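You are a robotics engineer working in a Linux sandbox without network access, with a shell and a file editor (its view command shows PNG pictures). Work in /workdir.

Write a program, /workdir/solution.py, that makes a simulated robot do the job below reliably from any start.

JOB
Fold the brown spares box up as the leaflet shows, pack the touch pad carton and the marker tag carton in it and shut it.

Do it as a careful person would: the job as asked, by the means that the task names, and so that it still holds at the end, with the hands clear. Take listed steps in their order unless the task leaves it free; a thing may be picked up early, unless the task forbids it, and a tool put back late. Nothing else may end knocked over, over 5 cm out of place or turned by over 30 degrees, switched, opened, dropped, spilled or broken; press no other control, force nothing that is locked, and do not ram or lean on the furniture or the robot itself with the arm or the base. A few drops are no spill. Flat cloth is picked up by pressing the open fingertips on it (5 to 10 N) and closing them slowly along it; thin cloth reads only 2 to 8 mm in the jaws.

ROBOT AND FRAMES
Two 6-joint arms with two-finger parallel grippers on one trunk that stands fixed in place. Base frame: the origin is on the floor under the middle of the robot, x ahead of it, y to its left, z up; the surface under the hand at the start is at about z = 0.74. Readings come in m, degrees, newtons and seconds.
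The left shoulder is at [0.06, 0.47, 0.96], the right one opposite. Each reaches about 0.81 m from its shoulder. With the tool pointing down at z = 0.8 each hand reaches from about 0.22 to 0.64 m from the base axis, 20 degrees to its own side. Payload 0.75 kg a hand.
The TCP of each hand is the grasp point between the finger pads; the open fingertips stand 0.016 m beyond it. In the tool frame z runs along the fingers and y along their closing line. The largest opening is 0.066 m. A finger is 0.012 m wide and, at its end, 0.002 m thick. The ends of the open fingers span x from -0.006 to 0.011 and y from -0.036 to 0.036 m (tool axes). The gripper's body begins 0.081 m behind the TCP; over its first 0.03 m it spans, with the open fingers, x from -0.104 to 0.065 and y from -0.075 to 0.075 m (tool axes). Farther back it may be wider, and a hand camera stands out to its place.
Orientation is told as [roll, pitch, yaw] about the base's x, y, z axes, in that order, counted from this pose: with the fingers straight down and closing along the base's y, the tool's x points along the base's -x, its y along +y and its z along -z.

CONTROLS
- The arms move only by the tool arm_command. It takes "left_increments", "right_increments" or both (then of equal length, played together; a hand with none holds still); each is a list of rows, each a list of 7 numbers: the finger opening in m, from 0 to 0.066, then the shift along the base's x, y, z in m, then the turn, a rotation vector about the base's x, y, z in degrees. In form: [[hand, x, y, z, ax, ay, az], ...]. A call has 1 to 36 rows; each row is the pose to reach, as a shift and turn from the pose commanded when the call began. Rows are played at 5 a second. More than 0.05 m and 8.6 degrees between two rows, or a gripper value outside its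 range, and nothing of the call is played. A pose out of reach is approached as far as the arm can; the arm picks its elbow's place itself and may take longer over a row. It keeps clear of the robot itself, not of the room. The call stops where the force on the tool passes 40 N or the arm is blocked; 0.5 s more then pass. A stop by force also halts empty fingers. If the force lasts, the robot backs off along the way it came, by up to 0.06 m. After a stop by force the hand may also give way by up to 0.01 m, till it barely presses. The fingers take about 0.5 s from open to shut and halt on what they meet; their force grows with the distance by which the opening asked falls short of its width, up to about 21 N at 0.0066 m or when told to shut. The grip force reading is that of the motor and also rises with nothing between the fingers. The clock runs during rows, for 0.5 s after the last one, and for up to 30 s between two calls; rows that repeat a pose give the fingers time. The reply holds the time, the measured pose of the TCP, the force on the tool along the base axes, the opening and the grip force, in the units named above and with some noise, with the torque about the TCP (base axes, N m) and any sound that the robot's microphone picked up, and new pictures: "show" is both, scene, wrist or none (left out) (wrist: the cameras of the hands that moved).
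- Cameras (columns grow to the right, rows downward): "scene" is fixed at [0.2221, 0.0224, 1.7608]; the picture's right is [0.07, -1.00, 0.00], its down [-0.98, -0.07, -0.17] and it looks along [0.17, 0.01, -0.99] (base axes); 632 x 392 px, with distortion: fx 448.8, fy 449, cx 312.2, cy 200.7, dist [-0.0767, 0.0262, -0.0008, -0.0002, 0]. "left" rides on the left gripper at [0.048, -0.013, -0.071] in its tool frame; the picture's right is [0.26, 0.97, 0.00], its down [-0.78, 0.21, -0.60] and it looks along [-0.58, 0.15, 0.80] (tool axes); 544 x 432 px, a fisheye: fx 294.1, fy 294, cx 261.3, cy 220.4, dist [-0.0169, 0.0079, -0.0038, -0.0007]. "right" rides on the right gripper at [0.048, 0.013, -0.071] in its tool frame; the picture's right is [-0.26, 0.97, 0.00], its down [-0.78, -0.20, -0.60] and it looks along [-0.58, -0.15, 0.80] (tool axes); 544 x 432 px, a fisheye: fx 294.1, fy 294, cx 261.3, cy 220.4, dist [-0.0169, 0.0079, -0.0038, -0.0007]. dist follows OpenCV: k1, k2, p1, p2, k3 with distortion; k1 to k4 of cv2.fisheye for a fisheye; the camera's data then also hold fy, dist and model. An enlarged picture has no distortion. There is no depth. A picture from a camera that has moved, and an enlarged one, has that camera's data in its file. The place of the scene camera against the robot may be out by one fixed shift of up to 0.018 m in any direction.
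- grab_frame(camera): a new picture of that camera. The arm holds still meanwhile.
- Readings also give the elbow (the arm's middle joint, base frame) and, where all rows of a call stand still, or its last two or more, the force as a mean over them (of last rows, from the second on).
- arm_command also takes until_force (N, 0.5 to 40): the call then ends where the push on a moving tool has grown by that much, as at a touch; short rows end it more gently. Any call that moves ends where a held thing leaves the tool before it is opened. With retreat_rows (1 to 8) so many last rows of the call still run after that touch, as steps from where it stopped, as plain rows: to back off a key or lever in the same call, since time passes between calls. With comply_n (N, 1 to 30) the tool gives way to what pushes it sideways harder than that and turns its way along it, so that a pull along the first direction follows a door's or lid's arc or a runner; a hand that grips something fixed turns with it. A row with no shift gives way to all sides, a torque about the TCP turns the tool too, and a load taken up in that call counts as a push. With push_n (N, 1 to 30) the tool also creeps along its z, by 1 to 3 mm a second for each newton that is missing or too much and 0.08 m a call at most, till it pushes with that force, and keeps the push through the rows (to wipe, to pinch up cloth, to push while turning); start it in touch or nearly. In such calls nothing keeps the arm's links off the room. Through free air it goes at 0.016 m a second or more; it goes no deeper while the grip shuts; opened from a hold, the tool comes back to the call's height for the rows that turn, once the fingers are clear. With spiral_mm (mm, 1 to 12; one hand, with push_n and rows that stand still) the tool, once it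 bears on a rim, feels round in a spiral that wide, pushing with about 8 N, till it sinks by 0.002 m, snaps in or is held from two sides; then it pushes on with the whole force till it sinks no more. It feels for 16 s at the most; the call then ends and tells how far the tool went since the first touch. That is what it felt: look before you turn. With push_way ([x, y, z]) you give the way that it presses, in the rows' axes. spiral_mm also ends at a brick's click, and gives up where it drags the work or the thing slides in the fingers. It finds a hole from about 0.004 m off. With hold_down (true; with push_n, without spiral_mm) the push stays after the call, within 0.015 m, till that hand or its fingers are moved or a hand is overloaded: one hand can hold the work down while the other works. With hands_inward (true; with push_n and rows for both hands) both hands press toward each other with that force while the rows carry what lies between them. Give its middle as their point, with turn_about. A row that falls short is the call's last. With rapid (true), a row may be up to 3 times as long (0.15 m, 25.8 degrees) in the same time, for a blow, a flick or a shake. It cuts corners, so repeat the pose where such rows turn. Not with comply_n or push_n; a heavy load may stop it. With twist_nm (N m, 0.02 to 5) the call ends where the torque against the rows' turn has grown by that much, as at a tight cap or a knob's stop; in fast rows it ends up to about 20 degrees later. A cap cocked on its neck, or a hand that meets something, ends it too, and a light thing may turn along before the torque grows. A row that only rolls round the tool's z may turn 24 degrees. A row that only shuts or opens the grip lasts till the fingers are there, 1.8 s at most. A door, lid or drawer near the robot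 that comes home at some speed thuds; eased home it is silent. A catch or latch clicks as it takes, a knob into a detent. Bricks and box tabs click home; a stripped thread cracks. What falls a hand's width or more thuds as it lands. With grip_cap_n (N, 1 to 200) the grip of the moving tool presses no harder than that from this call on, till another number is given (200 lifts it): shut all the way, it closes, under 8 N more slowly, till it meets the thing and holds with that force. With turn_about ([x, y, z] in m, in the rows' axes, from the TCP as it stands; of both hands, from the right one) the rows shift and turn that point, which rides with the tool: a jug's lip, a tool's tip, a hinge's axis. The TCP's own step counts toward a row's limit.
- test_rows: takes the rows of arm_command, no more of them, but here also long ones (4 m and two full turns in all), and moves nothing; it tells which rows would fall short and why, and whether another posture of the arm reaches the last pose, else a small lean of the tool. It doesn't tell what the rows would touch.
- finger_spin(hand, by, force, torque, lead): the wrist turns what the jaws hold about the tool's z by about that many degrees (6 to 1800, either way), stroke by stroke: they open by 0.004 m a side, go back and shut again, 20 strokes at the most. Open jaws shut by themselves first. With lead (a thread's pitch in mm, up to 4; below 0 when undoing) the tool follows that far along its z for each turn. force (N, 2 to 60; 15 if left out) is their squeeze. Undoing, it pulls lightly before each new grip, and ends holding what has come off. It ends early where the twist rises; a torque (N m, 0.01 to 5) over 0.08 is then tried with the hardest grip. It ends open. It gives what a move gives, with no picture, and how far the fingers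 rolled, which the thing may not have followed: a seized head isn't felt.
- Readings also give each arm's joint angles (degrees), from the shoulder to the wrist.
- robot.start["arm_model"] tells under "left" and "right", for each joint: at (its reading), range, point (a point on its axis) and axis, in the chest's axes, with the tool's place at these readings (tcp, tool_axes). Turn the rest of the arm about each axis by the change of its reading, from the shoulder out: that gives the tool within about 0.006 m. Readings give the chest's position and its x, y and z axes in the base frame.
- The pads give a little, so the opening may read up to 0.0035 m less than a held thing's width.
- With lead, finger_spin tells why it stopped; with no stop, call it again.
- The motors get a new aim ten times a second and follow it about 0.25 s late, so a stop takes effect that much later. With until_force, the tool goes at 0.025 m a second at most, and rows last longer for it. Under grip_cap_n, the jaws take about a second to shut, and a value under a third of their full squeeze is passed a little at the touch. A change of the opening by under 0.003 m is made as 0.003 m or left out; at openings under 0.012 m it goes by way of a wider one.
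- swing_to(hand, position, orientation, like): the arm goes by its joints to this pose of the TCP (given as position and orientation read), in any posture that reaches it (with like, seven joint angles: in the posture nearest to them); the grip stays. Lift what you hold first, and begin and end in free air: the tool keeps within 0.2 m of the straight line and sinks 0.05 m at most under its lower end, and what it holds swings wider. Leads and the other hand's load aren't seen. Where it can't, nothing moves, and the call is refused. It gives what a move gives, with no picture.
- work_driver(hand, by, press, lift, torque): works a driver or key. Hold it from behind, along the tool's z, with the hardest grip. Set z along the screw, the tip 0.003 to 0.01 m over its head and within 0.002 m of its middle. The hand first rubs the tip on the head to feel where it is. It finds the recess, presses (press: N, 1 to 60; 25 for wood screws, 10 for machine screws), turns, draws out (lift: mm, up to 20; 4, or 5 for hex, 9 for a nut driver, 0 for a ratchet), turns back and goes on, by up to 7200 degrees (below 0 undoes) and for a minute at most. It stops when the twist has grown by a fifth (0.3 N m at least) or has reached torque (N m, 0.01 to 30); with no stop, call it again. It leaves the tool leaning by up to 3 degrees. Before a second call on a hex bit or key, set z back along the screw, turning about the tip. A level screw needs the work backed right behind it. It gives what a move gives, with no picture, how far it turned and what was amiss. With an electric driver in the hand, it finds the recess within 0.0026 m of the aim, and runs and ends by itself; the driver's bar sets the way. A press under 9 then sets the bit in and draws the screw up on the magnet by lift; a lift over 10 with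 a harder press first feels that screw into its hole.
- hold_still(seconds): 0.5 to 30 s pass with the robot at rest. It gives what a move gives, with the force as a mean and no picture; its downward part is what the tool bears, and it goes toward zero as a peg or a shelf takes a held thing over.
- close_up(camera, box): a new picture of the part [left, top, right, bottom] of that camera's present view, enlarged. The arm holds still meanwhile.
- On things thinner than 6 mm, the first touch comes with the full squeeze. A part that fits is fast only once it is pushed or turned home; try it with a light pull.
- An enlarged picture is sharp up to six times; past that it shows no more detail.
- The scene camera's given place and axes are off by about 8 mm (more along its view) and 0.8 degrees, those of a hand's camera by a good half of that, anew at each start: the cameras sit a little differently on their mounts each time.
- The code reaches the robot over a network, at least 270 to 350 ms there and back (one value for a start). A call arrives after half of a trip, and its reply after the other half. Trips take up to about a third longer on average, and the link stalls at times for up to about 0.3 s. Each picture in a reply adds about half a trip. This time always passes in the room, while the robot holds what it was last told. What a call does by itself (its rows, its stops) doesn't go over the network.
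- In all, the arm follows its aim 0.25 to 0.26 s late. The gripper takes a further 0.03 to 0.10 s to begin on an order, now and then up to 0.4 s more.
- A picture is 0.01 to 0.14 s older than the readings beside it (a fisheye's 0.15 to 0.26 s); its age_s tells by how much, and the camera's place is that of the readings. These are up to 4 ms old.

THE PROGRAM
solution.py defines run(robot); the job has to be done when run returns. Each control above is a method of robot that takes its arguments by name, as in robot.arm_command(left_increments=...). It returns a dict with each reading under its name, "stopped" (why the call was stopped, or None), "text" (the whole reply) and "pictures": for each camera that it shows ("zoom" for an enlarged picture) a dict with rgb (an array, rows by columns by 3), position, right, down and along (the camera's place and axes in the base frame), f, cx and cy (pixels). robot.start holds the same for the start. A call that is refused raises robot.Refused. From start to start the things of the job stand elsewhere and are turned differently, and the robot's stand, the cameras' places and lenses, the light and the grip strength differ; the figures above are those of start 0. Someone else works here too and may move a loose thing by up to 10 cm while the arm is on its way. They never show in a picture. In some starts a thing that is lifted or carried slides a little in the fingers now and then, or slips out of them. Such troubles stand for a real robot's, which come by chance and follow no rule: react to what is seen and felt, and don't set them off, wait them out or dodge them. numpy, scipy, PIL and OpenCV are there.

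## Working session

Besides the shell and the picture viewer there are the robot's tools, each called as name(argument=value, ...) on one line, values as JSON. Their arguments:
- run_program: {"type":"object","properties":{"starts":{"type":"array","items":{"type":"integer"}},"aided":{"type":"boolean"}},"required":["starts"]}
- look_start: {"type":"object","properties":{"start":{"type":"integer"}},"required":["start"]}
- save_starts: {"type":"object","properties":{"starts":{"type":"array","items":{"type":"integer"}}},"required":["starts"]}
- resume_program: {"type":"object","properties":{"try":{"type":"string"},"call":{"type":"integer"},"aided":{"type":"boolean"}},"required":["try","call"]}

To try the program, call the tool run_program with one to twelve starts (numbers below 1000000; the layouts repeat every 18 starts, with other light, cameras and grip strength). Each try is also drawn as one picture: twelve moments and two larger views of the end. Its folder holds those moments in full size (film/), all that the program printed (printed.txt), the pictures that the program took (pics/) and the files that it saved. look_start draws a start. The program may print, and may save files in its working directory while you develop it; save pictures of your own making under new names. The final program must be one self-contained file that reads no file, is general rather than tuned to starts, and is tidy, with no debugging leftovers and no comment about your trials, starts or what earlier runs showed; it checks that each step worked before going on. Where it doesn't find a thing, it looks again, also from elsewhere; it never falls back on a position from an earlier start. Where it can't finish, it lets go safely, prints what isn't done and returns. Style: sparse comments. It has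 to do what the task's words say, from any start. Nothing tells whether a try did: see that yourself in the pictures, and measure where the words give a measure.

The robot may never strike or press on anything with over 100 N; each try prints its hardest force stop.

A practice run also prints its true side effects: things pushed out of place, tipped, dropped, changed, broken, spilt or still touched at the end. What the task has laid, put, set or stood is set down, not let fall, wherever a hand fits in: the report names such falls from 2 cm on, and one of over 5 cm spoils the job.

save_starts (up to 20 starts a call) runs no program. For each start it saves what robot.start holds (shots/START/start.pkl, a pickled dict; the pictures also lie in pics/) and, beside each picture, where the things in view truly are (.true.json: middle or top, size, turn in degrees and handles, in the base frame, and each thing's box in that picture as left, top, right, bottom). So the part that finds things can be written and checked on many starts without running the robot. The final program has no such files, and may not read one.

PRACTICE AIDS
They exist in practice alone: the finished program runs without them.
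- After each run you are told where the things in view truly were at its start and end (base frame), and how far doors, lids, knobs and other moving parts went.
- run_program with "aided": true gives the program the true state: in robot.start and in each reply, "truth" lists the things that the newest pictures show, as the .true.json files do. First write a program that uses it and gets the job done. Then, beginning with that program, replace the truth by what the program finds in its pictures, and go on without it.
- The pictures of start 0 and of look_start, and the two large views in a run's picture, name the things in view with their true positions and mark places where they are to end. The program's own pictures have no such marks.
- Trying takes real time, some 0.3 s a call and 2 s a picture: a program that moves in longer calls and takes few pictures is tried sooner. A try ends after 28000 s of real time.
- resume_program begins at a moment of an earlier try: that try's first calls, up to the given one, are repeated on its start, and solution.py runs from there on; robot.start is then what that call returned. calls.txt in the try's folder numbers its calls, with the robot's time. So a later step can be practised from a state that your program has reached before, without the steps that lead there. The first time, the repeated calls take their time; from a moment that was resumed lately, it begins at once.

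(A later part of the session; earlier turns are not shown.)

```bash
cd /workdir; sed -n 1,330p src/f_job.py
```

```text
# The job

WORK_PLACE = Pose.on_table(395, 35, 0)
ACROSS = pointing((0, 0, -1), (-1, 0, 0))
BLANK_HULL = ConvexHull(mirrored([(83, -196), (135, -148), (135, 143), (122, 305), (66, 352)])).equations
SIDE_WIDTH = 48.3
NEAREST_X = 265
NEARLY_SHUT = 22
PROPPED = 0, 10, 20, 30, 40, 50  # how high a carton may lie that has fallen on the box


def toward_shoulder(hand, point):
    """Orientation for touching a point from above, leaning as its distance needs and away from the trunk."""
    away = (point - shoulder(hand))[:2]
    lean = np.interp(norm(away), (280, 400, 480, 640), (-15, 8, 8, 30))
    return rot(z=heading(away)) @ rot(y=-lean) @ DOWN if point[0] > NEAREST_X else leaning(20, 0)


def off_blank(blank, points):
    """How far each point lies outside the flat blank."""
    return (blank.local(points)[:, :2] @ BLANK_HULL[:, :2].T + BLANK_HULL[:, 2]).max(1)


def room_round(blank, things):
    return off_blank(blank, things).min(initial=99)


def distances(things, point):
    return np.linalg.norm((things - point)[:, :2], axis=1)


def work_place(things):
    places = [Pose((dx, dy, 0)) * WORK_PLACE for dx in (0, -15) for dy in range(0, 41, 10)]
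    return max(places, key=lambda place: min(room_round(place, things), 15) - norm(place.p - WORK_PLACE.p) / 10)


def drag_route(start, home, things):
    """Poses of the blank on a way home that keeps off the things, and where to press on it."""
    turn = np.clip(wrap(-heading(start.R[:, 0])), -70, 70)
    goal = Pose(home.p, start.turned(turn).R)
    axis = start.R.T @ rot(z=-turn / 2)[:, 1]
    for middle, half in ((135, 160), (100, 130), (55, 115)):
        spots = {hand: vec(0, middle, 3) + half * side * axis for hand, side in HANDS.items()}
        if abs(half * axis[0]) < 62 and start.world(spots['left'])[0] > 275:
            break
    shifts = [vec(dx, dy, 0) for dx in range(-90, 91, 30) for dy in range(-30, 91, 30)]
    routes = []
    for stops in [[start, goal]] + [[start, Pose(start.p + s, start.R), Pose(start.p + s, goal.R), goal] for s in shifts]:
        route = [between(a, b, part) for a, b in zip(stops, stops[1:]) for part in np.arange(1, 7) / 6]
        if all(pose.world(spot)[0] > 275 for pose in route for spot in spots.values()) or len(stops) == 2:
            length = sum(norm(a.p - b.p) for a, b in zip(stops, stops[1:]))
            routes.append((min(min(room_round(pose, things) for pose in route[2:]), 8) - length / 100 - len(stops), route))
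    return max(routes, key=lambda scored: scored[0])[1], spots


class Job:
    def __init__(self, robot):
        self.arms = Arms(robot)
        self.eyes = Eyes(robot, self.arms)
        self.go = self.arms.go
        self.box = self.home = self.doubted = self.things = self.off_table = None
        self.folds, self.shortfall = dict.fromkeys(CREASES, 0.0), dict.fromkeys(CREASES, 0.0)
        self.views, self.grasps, self.caught = [], Counter(), set()

    # Knowing the state

    def find_blank(self):
        self.arms.take_over()
        overview = self.eyes.overview()
        blank = search_box(overview, WORK_PLACE, {}, range(-180, 180, 3))
        self.box = blank and self.eyes.calibrate(blank)
        if self.box:
            self.note_things(self.eyes.recall(overview))
            self.home = work_place(self.things)

    def note_things(self, overview):
        things, self.off_table = clutter(overview)
        hidden = render(BOX_SLABS, panels(self.box, self.folds), overview.camera.p, things)[1] > 0
        self.things = things[(off_blank(self.box, things) > 12) & ~hidden]

    def lookout(self, hand):
        point, lean = ((-72, 330, 310), 30) if hand == 'left' else ((-72, -245, 248), -30)
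        return [Pose(self.box.p).way(point, leaning(0, lean), 66, free=True)]

    def survey(self, worked):
        """Measures the box from three sides; where it does not show as expected, seeks it and looks again."""
        for needed in (0.85, 0.8, 0.6):
            self.views = self.eyes.from_hands({hand: self.lookout(hand) for hand in HANDS}, cap=200)
            if self.arms.unsure:
                self.arms.take_over()
            self.views.append(self.eyes.close_up(self.box.world(list(product((-140, 140), (-200, 355), (0, 120))))))
            box, folds, fit = measure_box(self.views, self.box, self.folds, worked)
            if fit > needed:
                self.box, self.folds = box, folds
                return
            self.box = search_box(self.eyes.overview(), self.box, self.folds, range(-45, 46, 3)) or self.box
        raise Trouble('the box does not look as it should')

    def approach(self, ways):
        """Brings the hands near the box and makes sure that it still lies where it was seen."""
        seen, _, fit = fit_box(self.eyes.from_hands(ways, cap=200), self.box, self.folds, (24, 10, 5))
        confirmed = self.doubted and norm(self.doubted.p - self.box.p) < 4
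        self.doubted = None
        if not confirmed and (fit < 0.5 or norm(seen.p - self.box.p) > 6):
            self.doubted = self.box
            raise Trouble('the box seems to have moved')

    def astray(self):
        off = self.home.inverse() * self.box
        return max(abs(off.p).max(), 3.6 * abs(heading(off.R[:, 0])))

    def front_lacking(self):
        return 255 - sum(self.folds[name] for name in FRONT)

    def gape(self):
        return 180 - self.folds['back wall'] - self.folds['lid']

    def further(self, crease):
        """By how many degrees a crease has sprung back too far from square in the tries so far."""
        if self.folds[crease] > 60:
            self.shortfall[crease] = min(self.shortfall[crease] + 90 - self.folds[crease], 12)
        return self.shortfall[crease]

    def let_go(self):
        """Eases and opens both hands, and draws them back clear of the work."""
        ways = {}
        for hand in HANDS:
            here = replace(self.arms.here(hand), opening=min(self.arms.gap(hand) + 25, 66))
            back = replace(here, point=here.point - 50 * here.R[:, 2], step=10)
            ways[hand] = [here.raised(2, wait=3), back, back.raised(max(TABLE + 130 - back.point[2], 0))]
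        self.go(ways, cap=200)

    # Steps

    def move_home(self):
        if self.front_lacking() > 0:
            self.drag()
        else:
            self.approach({'right': self.above_front()})
            self.pull_home()
            self.release_front()

    def drag(self):
        """Slides the blank over the table under two fingertips."""
        route, spots = drag_route(self.box, self.home, self.things)

        def press(hand, point, height=0, **how):
            return Pose().way(point + vec(0, 0, height), toward_shoulder(hand, point), 0, **how)

        def stroke(hand):
            points = [pose.world(spots[hand]) for pose in [self.box] + route]
            travel = points[-1] - points[-7]
            points.append(points[-1] + unit(travel) * min(9 + 0.2 * norm(travel), 0.8 * norm(travel)))
            ways = [press(hand, points[0], 15, wait=1), press(hand, points[0], force=(0, 0, -8), step=5)]
            ways += [press(hand, end, force=5 * unit(end - start) + vec(0, 0, -8), step=8)
                     for start, end in zip(points, points[1:])]
            return ways + [press(hand, points[-1], height) for height in (0, 30, 90)]

        self.approach({hand: [press(hand, self.box.world(spots[hand]), 85, free=True)] for hand in HANDS})
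        self.go({hand: stroke(hand) for hand in HANDS})
        self.box = route[-1]

    def fold_side(self, sx):
        if self.folds[f'{FLANK[sx]} side'] < 12:
            self.prise_side(sx)
        else:
            self.raise_side(sx)

    def prise_side(self, sx):
        """Gets a side off the table: one hand pinches its edge up a little, then the other rolls it higher."""
        lifter, roller = ('left', 'right')[::sx]
        press, lean_in, level, start = (0, 0, -21), (-3.5, 0, -21), -3.2, -1.5

        def lift(tilt, opening, z=2, **how):
            return self.box.turned(90 - 90 * sx).way((72.5, 68, z), rot(y=-tilt) @ ACROSS, opening, 1, **how)

        def roll(tilt, opening, z=2, x=81, **how):
            R = rot(y=-tilt) @ rot(x=np.interp(tilt, (3, 22), (25, 8))) @ ACROSS
            return self.box.turned(90 - 90 * sx).way((x, -68, z), R, opening, 1, across=8.5, **how)

        def edge(angle, tilt):
            """The side's edge as seen from the finger on the floor: along the jaws and across them."""
            return vec(5.5 + SIDE_WIDTH * cos(angle), SIDE_WIDTH * sin(angle) - 3) @ rot(z=tilt)[:2, :2]

        def span(tilt):
            return edge(brentq(lambda angle: edge(angle, tilt)[1] - edge(8, start)[1], -12, tilt + 46), tilt)[0]

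        self.approach({lifter: [lift(level, 66, 120, free=True), lift(level, 66, 60)],
                       roller: [roll(start, 58, 120, free=True), roll(start, 58, 60)]})
        self.go({lifter: [lift(level, 66, 15, wait=2), lift(level, 66, 3, step=4), lift(level, 66, force=press)],
                 roller: [roll(start, 58, 15), roll(start, 58, 3, step=4), roll(start, 58, force=press)]})
        self.go({lifter: [lift(level, 0, gap=62, wait=5, force=lean_in)]}, cap=8)
        self.go({lifter: [lift(tilt, 0, gap=self.arms.gap(lifter), force=lean_in, wait=tilt < 0)
                          for tilt in (-2.8, -2.4, -2, -1.6, -1.2, -0.8, -0.4, 0, 1, 2, 3.5)]})
        if sx * self.box.local(self.arms.tip(lifter, -1))[0] < 129:
            raise Trouble('the edge slipped off the finger')
        self.go({roller: [roll(start, 0, gap=53, wait=5, force=lean_in)]}, cap=10)
        self.go({lifter: [lift(3.5, 0, gap=self.arms.gap(lifter), force=(0, 0, -11), wait=1), lift(3, 66, 3, wait=1),
                          lift(3, 66, 30), self.box.turned(90 - 90 * sx).way((71, 170, 120), ACROSS, 66)]})
        slack = self.arms.gap(roller) - span(start)
        for tilts in np.split(np.linspace(start, 50, 24)[1:], [7]):
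            if self.arms.gap(roller) < 30:
                raise Trouble('the edge slipped off the finger')
            self.go({roller: [roll(tilt, 0, gap=span(tilt) + slack, force=lean_in) for tilt in tilts]})
        x = sx * self.box.local(self.arms.tip(roller, 1, 8.5))[0]
        self.go({roller: [roll(25, 0, x=x, gap=self.arms.gap(roller) + 1, force=(0, 0, -12)),
                          roll(25, 62, 6, x, wait=2), roll(20, 62, 90, x)]})
        self.folds[f'{FLANK[sx]} side'] = 25

    def raise_side(self, sx):
        """Pushes a side well past upright, since it springs back, while the other hand holds the floor down."""
        pusher, holder = ('left', 'right')[::sx]
        R, y, aim = rot(x=-20) @ ACROSS, 22, 148 - 3 * sx + 0.5 * self.further(f'{FLANK[sx]} side')

        def frame():
            return self.box.turned(90 - 90 * sx)

        def hold(z, push=0, press=0, **how):
            return frame().way((-40, -35, z), leaning(-15, -26), 0, force=(push, 0, -press), **how)

        def outside(z, **how):
            return frame().way((142, y, z), R, 40, -1, **how)

        def under(angle):
            point = (86 + SIDE_WIDTH * cos(angle), y, np.interp(angle, (25, 45, 80), (6, 15, 30)))
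            return frame().way(point, R, 40, -1, force=(-min(angle / 8, 6), 0, 1), step=5)

        def spring(angle):
            return 0.049 * angle + 1.2 + np.interp(angle, (135, 150), (0, 7))

        def over(angle, force, **how):
            inward, radius = vec(-sin(angle), 0, cos(angle)), np.interp(angle, (90, 125), (33, 40))
            point = vec(86.5 + radius * cos(angle), y, 2.5 + radius * sin(angle)) - 1.5 * inward
            return frame().way(point, R, 40, -1, force=force * inward, **how)

        self.approach({holder: [hold(100, free=True), hold(55)], pusher: [outside(120, free=True), outside(60)]})
        self.go({holder: [hold(15), hold(4, step=5), hold(2, 0, 22)], pusher: [outside(30), outside(6, wait=1), under(25)]})
        self.go({holder: [hold(2, 3, 22), hold(2, 4, 22)],
                 pusher: [under(angle) for angle in (35, 45, 55, 65, 80)] + [over(90, spring(90), step=5)]})
        self.go({pusher: [over(angle, spring(angle), step=5) for angle in np.linspace(95, aim, 10)]})
        force = spring(aim)
        for _ in range(2):
            tip = frame().local(self.arms.tip(pusher, -1))
            short = aim - heading((tip[0] - 86.5, tip[2] - 2.5)) - 2
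            if short < 3:
                break
            force += min(0.6 * short, 3)
            self.go({pusher: [over(aim, force, wait=1)]})
        self.arms.dwell(5)
        self.go({holder: [hold(2, 2, 22), hold(2, 0, 22)],
                 pusher: [over(angle, spring(angle) / 4, step=8) for angle in (130, 110, 90, 75)]
                 + [over(75, 0).raised(70)]})
        self.go({holder: [hold(20), hold(110)]})
        self.folds[f'{FLANK[sx]} side'] = 88

    def fold_ear(self, sx, sy):
        """Sweeps an ear round with one finger and pinches it toward its side, which the other hand holds."""
        pusher, holder = ('left', 'right')[::sy]
        ear, flat = f'{FLANK[sx]} {END[sy]} ear', pointing((0, 0, -1), (sy, 0, 0))
        gap = 24 - 0.7 * self.further(ear)
        R = rot(x=(-25 if (sx, sy) == (1, -1) else -15) * sy) @ flat

        def hold(z, opening, **how):
            point = ((86.5 + 0.05 * z) * sx, -58 if sy > 0 else 42, z)
            return self.box.way(point, rot(y=3 * sx) @ rot(x=22 * sy) @ flat, opening, **how)

        def sweep(angle, opening, **how):
            along, inward = vec(-sx * sin(angle), sy * cos(angle), 0), vec(-sx * cos(angle), -sy * sin(angle), 0)
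            finger = 1.5 + 11 * abs(sin(angle)) + 9 * max(cos(angle), 0)
            point = vec(88.5 * sx, 88.2 * sy, 48) + 32 * along - finger * inward
            force = (angle + 30) / 120 * inward
            return self.box.way(point, R, opening, -sx * sy, depth=21, force=force, gradual=True, **how)

        def jaws(x, y, z, opening, **how):
            return self.box.way((x * sx, y * sy, z), R, opening, depth=21, gradual=True, **how)

        self.approach({holder: [hold(110, 36, free=True), hold(70, 36)],
                       pusher: [sweep(-35, 0).raised(80, free=True), sweep(-35, 0).raised(45)]})
        self.go({holder: [hold(10, 36, step=10), hold(10, 0, wait=4), hold(7, 0, force=(0, 0, -14))],
                 pusher: [sweep(-35, 0)]})
        self.go({pusher: [sweep(angle, np.interp(angle, (10, 55), (0, 66)), step=7) for angle in range(-25, 116, 10)]
                 + [jaws(67, 62, 48, 46, step=5), jaws(90 - gap / 2, 62, 48, gap, step=2, wait=3)]})
        self.arms.dwell(4)
        self.go({pusher: [jaws(69, 62, 48, 48, step=4), *(sweep(angle, 66, step=7) for angle in (115, 100, 85, 70)),
                          sweep(70, 66).raised(70)]})
        self.go({holder: [hold(9, 0), hold(9, 30, wait=2), hold(90, 30)]})
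        self.folds[ear] = 89

    def fold_front(self):
        if self.front_lacking() > 0:
            self.roll_front()
        else:
            self.seat_front()

    def roll_front(self):
        """Lifts the front wall, rolls the inner wall over the ears and squeezes it home."""
        def hold(z, opening, tilt=0, **how):
            tilted = self.box * Pose((0, 91.6, 0), rot(x=-tilt))
            return tilted.way((-86.5, -56.6, z), rot(x=-14) @ ACROSS, opening, **how)

        def fork(y, z, lean, opening, finger=1, **how):
            return self.box.way((0, y, z), rot(x=lean) @ DOWN, opening, finger, **how)

        def lift(angle, out=0, **how):
            """A finger behind the far end of the wall or, where that is rolled over already, behind its foot."""
            poses, lean = panels(Pose(), {**curl, 'front wall': angle}), np.interp(angle, (20, 85), (52, 45))
            how.update(depth=-out, force=(0, 2 * sin(angle), 2 * cos(angle)), gradual=True)
            if sum(curl.values()) > 60:
                return fork(*poses['front wall'].world((0, -123, 0))[1:], lean, 66, -1, **how)
            return fork(*poses['inner wall'].world((0, -181.6, 0))[1:], lean, np.interp(angle, (45, 85), (0, 46)), **how)

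        def roll(angle):
            top, lean = np.interp(angle, (0, 45, 76, 114), (0, 34, 64, 98)), np.interp(angle, (60, 90, 130), (45, 33, 13))
            onward, force = vec(cos(angle), -sin(angle)), np.interp(angle, (0, 45, 110), (1.5, 3, 5))
            y, z = vec(-91.6, 49.6) + 6.9 * vec(sin(top), cos(top)) + 39 * vec(sin(angle), cos(angle)) - 1.5 * onward
            opening = np.clip((y + 93) / cos(lean), 46 * (angle < 80), 64)
            return fork(y, z, lean, opening, force=(0, max(force * onward[0], 1), force * onward[1]), step=6, gradual=True)

        def astride(y, z, opening, press=0, lean=0, **how):
            return self.box.way((0, y, z), rot(x=lean) @ DOWN, opening, force=(0, 0, -press), **how)

        start, curl = self.folds['front wall'], {name: self.folds[name] for name in FRONT[1:]}
        self.arms.heard = ''
        if start < 25:
            curl = {}
            self.approach({'left': [hold(110, 36, free=True), hold(70, 36)], 'right': [fork(-222, 110, 52, 0, free=True)]})
            self.go({'left': [hold(10, 36, step=10), hold(10, 0, wait=4)] + [hold(10, 0, tilt) for tilt in (4, 8, 12, 16)]})
            self.go({'right': [fork(-222, 58, 52, 0), fork(-177, 27, 52, 0, step=10)]})
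            self.go({'left': [hold(10, 0, tilt) for tilt in (12, 8, 4, 0)] + [hold(7, 0, force=(0, 0, -16))]})
        else:
```

```bash
cd /workdir; sed -n 330,645p src/f_job.py
```

```text
        else:
            self.approach({'left': [hold(110, 36, free=True), hold(70, 36)],
                           'right': [lift(start - 8, 70).raised(20, free=True)]})
            self.go({'left': [hold(10, 36, step=10), hold(10, 0, wait=4), hold(7, 0, force=(0, 0, -16))]})
            self.go({'right': [lift(start - 8, 50), lift(start - 8, 20, step=8)]})
        self.go({'right': [lift(angle, step=8) for angle in np.linspace(max(start, 20), 84, 9)]})
        rolled = min(sum(curl.values()), 100)
        self.go({'right': [roll(angle) for angle in (15, 30, 45, 60, 75, 90, 105, 120, 130) if angle > rolled]})
        self.go({'right': [astride(-75, 16, 34, 6, step=3, gradual=True),
                           astride(-77.5, 11, 29, 6, step=3, gradual=True, wait=1)]})
        for _ in range(6):
            # Rocking the hand lifts the inner wall, whose tabs drag on the floor.
            self.go({'right': [astride(-87, 11, 0, 2, -6, step=3, turn=2, wait=3),
                               astride(-88, 11, 0, 0, 1, turn=1.2, wait=2)]})
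            if self.arms.gap('right') < 12:
                break
        for squeeze, press in ((13, 24), (10, 26)):
            if self.arms.heard.count('click') < 2:
                push = [astride(-88, 9, 0, 12), astride(-88, 4, 0, press, step=2, wait=3), astride(-88, 7, 0)]
                self.go({'right': push}, cap=squeeze)
        self.go({'right': [astride(-88, 7, 40, wait=3), astride(-88, 100, 40)]})
        self.go({'left': [hold(9, 0), hold(9, 30, wait=2), hold(90, 30)]})
        self.folds.update(zip(FRONT, (90, 83, 96)))

    def seat_front(self):
        """Presses the rolled wall down, so that its tabs click into the floor."""
        def top(z, press=0, **how):
            return self.box.way((0, -81, z), rot(x=12) @ pointing((0, 0, -1), (1, 0, 0)), 50, force=(0, 0, -press), **how)

        self.approach({'right': [top(110, free=True)]})
        self.go({'right': [top(62, wait=1), top(52, 8, step=4, wait=2), top(52, 16, wait=2), top(56), top(110)]})

    def hold_front(self, z, opening, tilt=0, **how):
        return (self.box * Pose((0, -93, 0), rot(x=tilt))).way((0, 4.8, z), DOWN, opening, **how)

    def above_front(self):
        return [self.hold_front(110, 44, free=True), self.hold_front(75, 44)]

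    def clamp_front(self):
        return [self.hold_front(12, 44, step=10), self.hold_front(12, 0, wait=4), self.hold_front(9, 0, force=(0, 0, -14))]

    def pull_home(self):
        self.go({'right': self.clamp_front()[:2]})
        self.box = self.home
        self.go({'right': [self.hold_front(12, 0, step=6)]})

    def release_front(self):
        self.go({'right': [self.hold_front(11, 0), self.hold_front(11, 40, wait=2), self.hold_front(100, 40)]})

    def raise_back(self):
        """Tips the box so that a finger gets under the lid, and swings lid and back wall upright."""
        def under(y, z, push=0, **how):
            x = np.interp(y, (200, 330), (0, -25))
            return self.box.way((x, y, z), rot(x=-58) @ DOWN, 0, force=(0, -push, 0), **how)

        def arc(angle, **how):
            radius = np.interp(angle, (13, 35, 50, 70, 86), (232, 222, 200, 170, 140))
            return under(91.6 + radius * cos(angle), 1.5 + radius * sin(angle), **how)

        hold = self.hold_front
        self.approach({'right': self.above_front(), 'left': [under(400, 120, free=True)]})
        self.pull_home()
        self.go({'right': [hold(12, 0, tilt) for tilt in (5, 10, 15, 20, 24)]})
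        self.go({'left': [under(385, 85), arc(13, step=10)]})
        self.go({'right': [hold(12, 0, tilt) for tilt in (18, 12, 6, 0)] + [hold(9, 0, force=(0, 0, -14))]})
        self.go({'left': [arc(angle, step=12) for angle in range(20, 87, 6)]
                 + [under(103, 70, 2, step=10), under(102, 50, 3, step=5), under(94, 42, 5, step=4, wait=2)]})
        self.arms.dwell(5)
        self.go({'left': [under(125, 35, step=8), under(200, 60), under(330, 140), under(390, 170), under(390, 270)]})
        self.release_front()
        self.folds['back wall'] = 38

    def fold_wing(self, sx):
        """Pinches a wing and rolls it far over its crease, while the other hand holds the box."""
        def grip(angle, opening, out=0, **how):
            R = rot(z=-sx * np.interp(angle, (20, 90), (0, 28))) @ pointing((0, -1, 0), (0, 0, sx))
            wing = panels(self.box, self.folds)['lid'] * Pose((81.8 * sx, 282, 1.5), rot(y=-angle * sx))
            return wing.way((32 * sx, 0, 0), R, opening, depth=-out, **how)

        name = f'{FLANK[sx]} wing'
        start, aim = self.folds[name], 162 + 0.5 * self.further(name)
        self.approach({'right': self.above_front(), 'left': [grip(start, 60, 100, free=True), grip(start, 60, 60)]})
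        self.go({'right': self.clamp_front(), 'left': [grip(start, 60, step=10), grip(start, 0, wait=5)]})
        self.go({'left': [grip(angle, 0, turn=7) for angle in np.linspace(start, aim, 11)[1:]]})
        self.arms.dwell(10)
        self.go({'left': [grip(angle, 0, turn=7) for angle in (130, 110, 90)] + [grip(90, 30, wait=3), grip(90, 30, 100)]})
        self.release_front()
        self.folds[name] = 90
        self.caught.discard(sx)

    def fold_flap(self, aim=110, rest=56):
        """Bends the flap past square; it springs half way back, which later holds the lid shut."""
        def grip(angle, y, opening, give=0, **how):
            folds = {'back wall': self.folds['back wall'] - give / 2, 'lid': self.folds['lid'] - give / 2, 'flap': angle}
            return panels(self.box, folds)['flap'].way((0, y, 1.5), pointing((0, -1, 0), (0, 0, -1)), opening, **how)

        start = self.folds['flap']
        give = max(self.folds['back wall'] + self.folds['lid'] - 36, 0)
        self.approach({'right': self.above_front(), 'left': [grip(start, 410, 60, free=True), grip(start, 385, 60)]})
        self.go({'right': self.clamp_front(), 'left': [grip(start, 322, 60, step=10), grip(start, 322, 0, wait=5)]})
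        self.go({'left': [grip(start + (aim - start) * part, 322, 0, give * part) for part in np.arange(1, 8) / 7]})
        self.go({'left': [grip(rest + (aim - rest) * part, 322, 0, give * part) for part in (0.67, 0.33, 0)]
                 + [grip(rest, 322, 30, wait=3), grip(rest, 395, 30)]})
        self.release_front()
        self.folds['flap'] = rest

    def find_carton(self, carton):
        """Seeks a carton in the pictures at hand, then from further places."""
        self.note_things(self.eyes.overview())
        views = self.views + [self.eyes.close_up(BASE.world(list(product((180, 720), (-450, 140), [0]))))]
        middle = BASE.world((460, -180, 0))
        pose = search_carton(views, carton, middle, 310)
        for x, y, lean in ((300, -300, 0), (460, -300, 0), (520, -200, -25), (400, -80, 0)):
            if not pose:
                views = self.eyes.from_hands({'right': [BASE.way((x, y, 250), leaning(lean, -10), 66, free=True)]})
                pose = search_carton(views, carton, middle, 310)
        if not pose:
            raise Trouble(f'the {carton.name} was not found')
        return self.at_box(pose) and search_carton(views[-1:], carton, pose.p, 90, (20,), 0.25) or pose

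    def at_box(self, carton_pose):
        return abs(self.box.local(carton_pose.p)).max() < 140

    def unpacked(self):
        """The cartons that are not seen lying in their places in the box, with these places; the most urgent first."""
        left = []
        for carton, x in zip(CARTONS, (35, -35)):
            slot = self.box * Pose((x, 0, 0))
            pose = search_carton(self.views, carton, self.box.world((0, 0, 3)), 90)
            corners = [(carton.width / 2 * sx, carton.length / 2 * sy, 0) for sx, sy in product((1, -1), repeat=2)]
            if not pose or (abs(slot.local(pose.world(corners)))[:, :2] > (40, 76)).any():
                left.append((not pose, self.grasps[carton.name] // 3, carton, slot))
        return [entry[2:] for entry in sorted(left, key=lambda entry: entry[:2])]

    def carry_plan(self, pose, slot):
        """The best way to take a carton to its slot: its ease, the carton's frame and the tool's pose in that."""
        others, plans = self.things[distances(self.things, pose.p) > 80], []
        for turn, flip, pitch, shift in product((0, 180), (1, -1), (20, 26), (0, -20)):
            source, grip = pose.turned(turn), Pose((0, shift, 0), rot(x=pitch) @ pointing((0, 0, -1), (flip, 0, 0)))
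            stops = [(between(source, slot, part), 80) for part in np.linspace(0, 1, 9)] + [(source, 5), (slot, 8)]
            ease = min(margin('right', frame.way(grip.p + (0, 0, z), grip.R, 0)) for frame, z in stops)
            ease = min(ease, ((source * grip).world((0, 0, -100))[0] - NEAREST_X) / 2)
            room = distances(others, source.world((0, shift - 110 - 20 * flip, 0))).min(initial=99)
            plans.append((min(ease, 8) + min(room, 40) / 10 - pitch / 10 + shift / 3, ease, source, grip))
        return max(plans, key=lambda plan: plan[0])[1:]

    def fetch(self, carton, pose, slot):
        """Slides a carton, with a fingertip on its top, to where it is easier to take."""
        others = np.vstack([self.things[distances(self.things, pose.p) > 80], self.off_table,
                            self.box.world([(x, -93, 0) for x in range(-90, 91, 30)])])

        def worth(goal):
            room = [distances(others, pose.p + (goal - pose.p) * part).min() for part in (0.25, 0.5, 0.75, 1)]
            ease = self.carry_plan(Pose(goal, pose.R), slot)[0]
            return min(*room, 60) + min(room[-1], 70) + 6 * min(ease, 6) - norm(goal - pose.p) / 10

        def press(point, z, **how):
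            return Pose().way(point + vec(0, 0, carton.height + z), toward_shoulder('right', point), 0, **how)

        goal = max((vec(x, y, TABLE) for x in range(360, 541, 30) for y in range(-330, -179, 30)), key=worth)
        push = 2 * unit(goal - pose.p) + vec(0, 0, -5)
        self.go({'right': [press(pose.p, 70, free=True), press(pose.p, 12), press(pose.p, -1, force=(0, 0, -5), step=4),
                           press(goal, -1, force=push, step=8), press(goal, 90)]}, cap=200)

    def pack(self):
        """Takes the next carton by its width and sets it down in the box."""
        def at(frame, z, opening, **how):
            return frame.way(grip.p + (0, 0, z), grip.R, opening, **how)

        def slip(views, frame, z):
            """By how much the carton lies along its length from where the fingers are meant to have it."""
            held = search_carton(views[:1], carton, frame.world((0, 0, z)), 64, (0, -6, -12), 0.25)
            return frame.local(held.p)[1] if held else 0

        def set_down(frame, z):
            self.go({'right': [at(frame, 82, 0), at(frame, 30, 0, step=10), at(frame, z, 0, step=4, wait=1)]}, carrying=True)
            loose = width + 6
            self.go({'right': [at(frame, z, loose, wait=3), at(frame, 40, loose, step=8), at(frame, 100, loose)]})

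        carton, slot = self.unpacked()[0]
        self.grasps[carton.name] += 1
        pose = self.find_carton(carton)
        ease, source, grip = self.carry_plan(pose, slot)
        if ease < 0 and not self.at_box(pose):
            self.fetch(carton, pose, slot)
            return
        views = self.eyes.from_hands({'right': [at(source, 130, 66, free=True), at(source, 80, 66)]}, cap=200)
        seen = search_carton(views, carton, vec(*source.p[:2], TABLE), 40, PROPPED if self.at_box(pose) else (0,), 0.25)
        turn = seen and wrap(heading(source.R.T @ seen.R[:, 0]), 180)
        if not seen or norm((seen.p - source.p)[:2]) > 25 or abs(turn) > 15:
            raise Trouble(f'the {carton.name} has moved')
        source = Pose(seen.p, source.turned(turn).R)
        take = [at(source, 40, 66), at(source, 5, 66, step=8), at(source, 5, 0, wait=3), at(source, 5, 0)]
        views = self.eyes.from_hands({'right': take}, cap=14)
        width = self.arms.gap('right')
        if abs(width + 1 - carton.width) > 6 or abs(slip(views, source, 0)) > 14:
            raise Trouble(f'the {carton.name} is not squarely in the fingers')
        try:
            carry = [at(source, 82, 0, step=12), at(slot, 82, 0)]
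            views = self.eyes.from_hands({'right': carry, 'left': self.lookout('left')}, carrying=True)
            box, _, fit = fit_box(views, self.box, self.folds, (40, 24, 10, 5))
            offset = slip(views, slot, 77)
            if abs(offset) > 25 or self.arms.gap('right') < width - 6:
                raise Trouble(f'the {carton.name} has slipped')
            if fit < 0.5:
                raise Trouble('the box seems to have moved')
        except Trouble:
            if self.arms.gap('right') > width - 6:
                set_down(source, 5)
            raise
        set_down(box * self.box.inverse() * slot * Pose((0, -offset, 0)), 7.5)

    def close_lid(self):
        """The next move toward a shut lid, whose wings and flap have to be bent far enough to go inside."""
        slack_wings = [sx for sx in FLANK if self.folds[f'{FLANK[sx]} wing'] < 74 or sx in self.caught]
        if self.gape() < NEARLY_SHUT:
            self.press_lid()
        elif not slack_wings and self.folds['flap'] > 45:
            self.shut()
        elif self.gape() < 105:
            self.reopen()
        elif not slack_wings:
            self.fold_flap()
        elif self.folds['flap'] > 20:
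            self.fold_flap(-25, 0)
        else:
            self.fold_wing(slack_wings[0])

    def behind_lid(self, back, lid, reach, lean, **how):
        """The left hand's upper finger on the outside of the lid, so far from its crease."""
        point = panels(Pose(), {'back wall': back, 'lid': lid})['lid'].world((0, 139.7 + reach, -0.5))
        return self.box.way(point - (np.interp(reach, (120, 250), (0, 30)), 0, 0), rot(x=-lean) @ DOWN, 56, -1, **how)

    def on_lid(self, z, press=0, lean=0, **how):
        """One finger on the lid and the other over the front wall."""
        return self.box.way((0, -52, z), rot(x=lean) @ DOWN, 36, 1, force=(0, 0, -press), **how)

    def shut(self):
        """Swings the lid over with one hand, bends its flap in with the other and presses it down."""
        R, lid = rot(x=45) @ DOWN, self.behind_lid

        def hook(y, z, **how):
            return self.box.way((0, -86.5 + y, 52 + z), rot(x=55) @ DOWN, 12, 1, **how)

        def upright(back):
            reach = np.interp(back + 1.3 * bend, (40, 50, 65, 80, 90), (160, 150, 120, 75, 45))
            return lid(back, bend, reach, 62, step=12)

        def swing(angle):
            force = min(2 + angle / 5, 5) * vec(0, -cos(angle), -sin(angle))
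            return lid(90, angle, 46, np.interp(angle, (0, 54), (62, 45)), force=force, step=4)

        def backstop(push=0):
            return lid(90, 54, 46, 45, force=(0, -1 - push, -3))

        def fork(gape, flap, extra=7, push=0, **how):
            """One finger behind the flap and the other on the lid, which gapes by the given angle."""
            poses = panels(Pose(), {'back wall': 90, 'lid': 90 - gape, 'flap': flap})
            point, up = poses['flap'].world((0, 336.8, 0)), -poses['lid'].R[:, 2]
            opening = (poses['lid'].world((0, 300, 0)) - point) @ up / (R[:, 1] @ up)
            return self.box.way(point, R, opening + extra, -1, force=(0, push, -1), gradual=True, **how)

        bend, flap = np.clip(self.folds['lid'], 0, 50), self.folds['flap']
        start = np.clip(self.folds['back wall'], 38 - bend, 55)
        self.approach({'right': [hook(-30, 50, free=True)],
                       'left': [lid(15, 0, 260, 62).raised(z, free=True) for z in (130, 50)]})
        self.go({'right': [hook(-12, 10), hook(0, 5, step=5), hook(0, 0, force=(0, 0, -12), step=3)],
                 'left': [lid(20, 0, 250, 62), lid(start - 8, bend, 160 - bend, 62, step=12)]})
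        self.go({'left': [upright(back) for back in np.linspace(start, 90, 9)]})
        self.go({'left': [swing(angle) for angle in (10, 20, 30, 38, 46, 54) if angle > bend] + [backstop()]})
        self.check_swing()
        self.go({'right': [hook(0, 3, step=3), hook(-45, 10, step=10), hook(-45, 100), fork(48, flap)]
                 + [fork(gape, flap, step=8) for gape in (42, 36, 30)]})
        for stage in (((28, flap + 10), (27, 80)), ((26, 92), (24, 102, 5)), ((19, 102, 1), (14, 102, 1), (10, 102, 1))):
            pushes = [min((shape[1] - flap) / 5, 8) for shape in stage]
            self.go({'right': [fork(*shape, push=push, step=4) for shape, push in zip(stage, pushes)],
                     'left': [backstop(push) for push in pushes]})
        self.go({'right': [self.on_lid(z, 4, lean, step=3) for z, lean in ((76, 33), (71, 18), (64, 0))],
                 'left': [backstop(3), backstop()]})
        self.press_home()
        self.go({'left': [lid(90, 40, 60, 45), lid(90, 0, 80, 45)]})

    def check_swing(self):
        """Makes sure that the lid has come half way over, with no wing caught on a side."""
        view = self.eyes.close_up(self.box.world(list(product((-110, 110), (-110, 110), (50, 220)))))
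        folds = {**self.folds, 'back wall': 90, 'lid': 54}
        self.folds = {**folds, **likeliest([view], self.box, folds, [{'lid': angle} for angle in range(10, 75, 2)])}
        if self.folds['lid'] < 48:
            self.caught = {sx for sx in FLANK if self.folds[f'{FLANK[sx]} wing'] < 88}
            raise Trouble('the lid has caught on a side')

    def reopen(self):
        """Draws the lid back by its flap, so that the flap can be bent anew."""
        def draw(part, height=0, **how):
            folds = {name: self.folds[name] * (1 - part) + goal * part for name, goal in (('back wall', 25), ('lid', 18))}
            edge = panels(Pose(), {**self.folds, **folds})['flap'].world((0, 352, 3))
            return self.box.way(edge + vec(0, -8, height - 20), rot(x=-15) @ DOWN, 0, **how)

        self.approach({'right': self.above_front(), 'left': [draw(-0.1, 70, free=True)]})
        self.go({'right': self.clamp_front(), 'left': [draw(-0.1)]})
        self.go({'left': [draw(part, step=12) for part in np.linspace(0, 1, 11)]})
        self.go({'left': [draw(part, step=12) for part in np.linspace(0.9, 0.4, 6)] + [draw(0.4, 70)]})
        self.release_front()
        self.folds.update({'back wall': 22, 'lid': 30})

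    def press_lid(self):
        self.approach({'right': [self.on_lid(140, free=True)]})
        self.go({'right': [self.on_lid(95), self.on_lid(60, 4, step=5)]})
        self.press_home()

    def press_home(self):
        """Presses the lid down till the other finger meets the front wall."""
        self.go({'right': [self.on_lid(52, 8, step=3), self.on_lid(52, 12, wait=3), self.on_lid(56), self.on_lid(110)]})
        self.folds.update({'back wall': 88, 'lid': 91, 'flap': 88})
```

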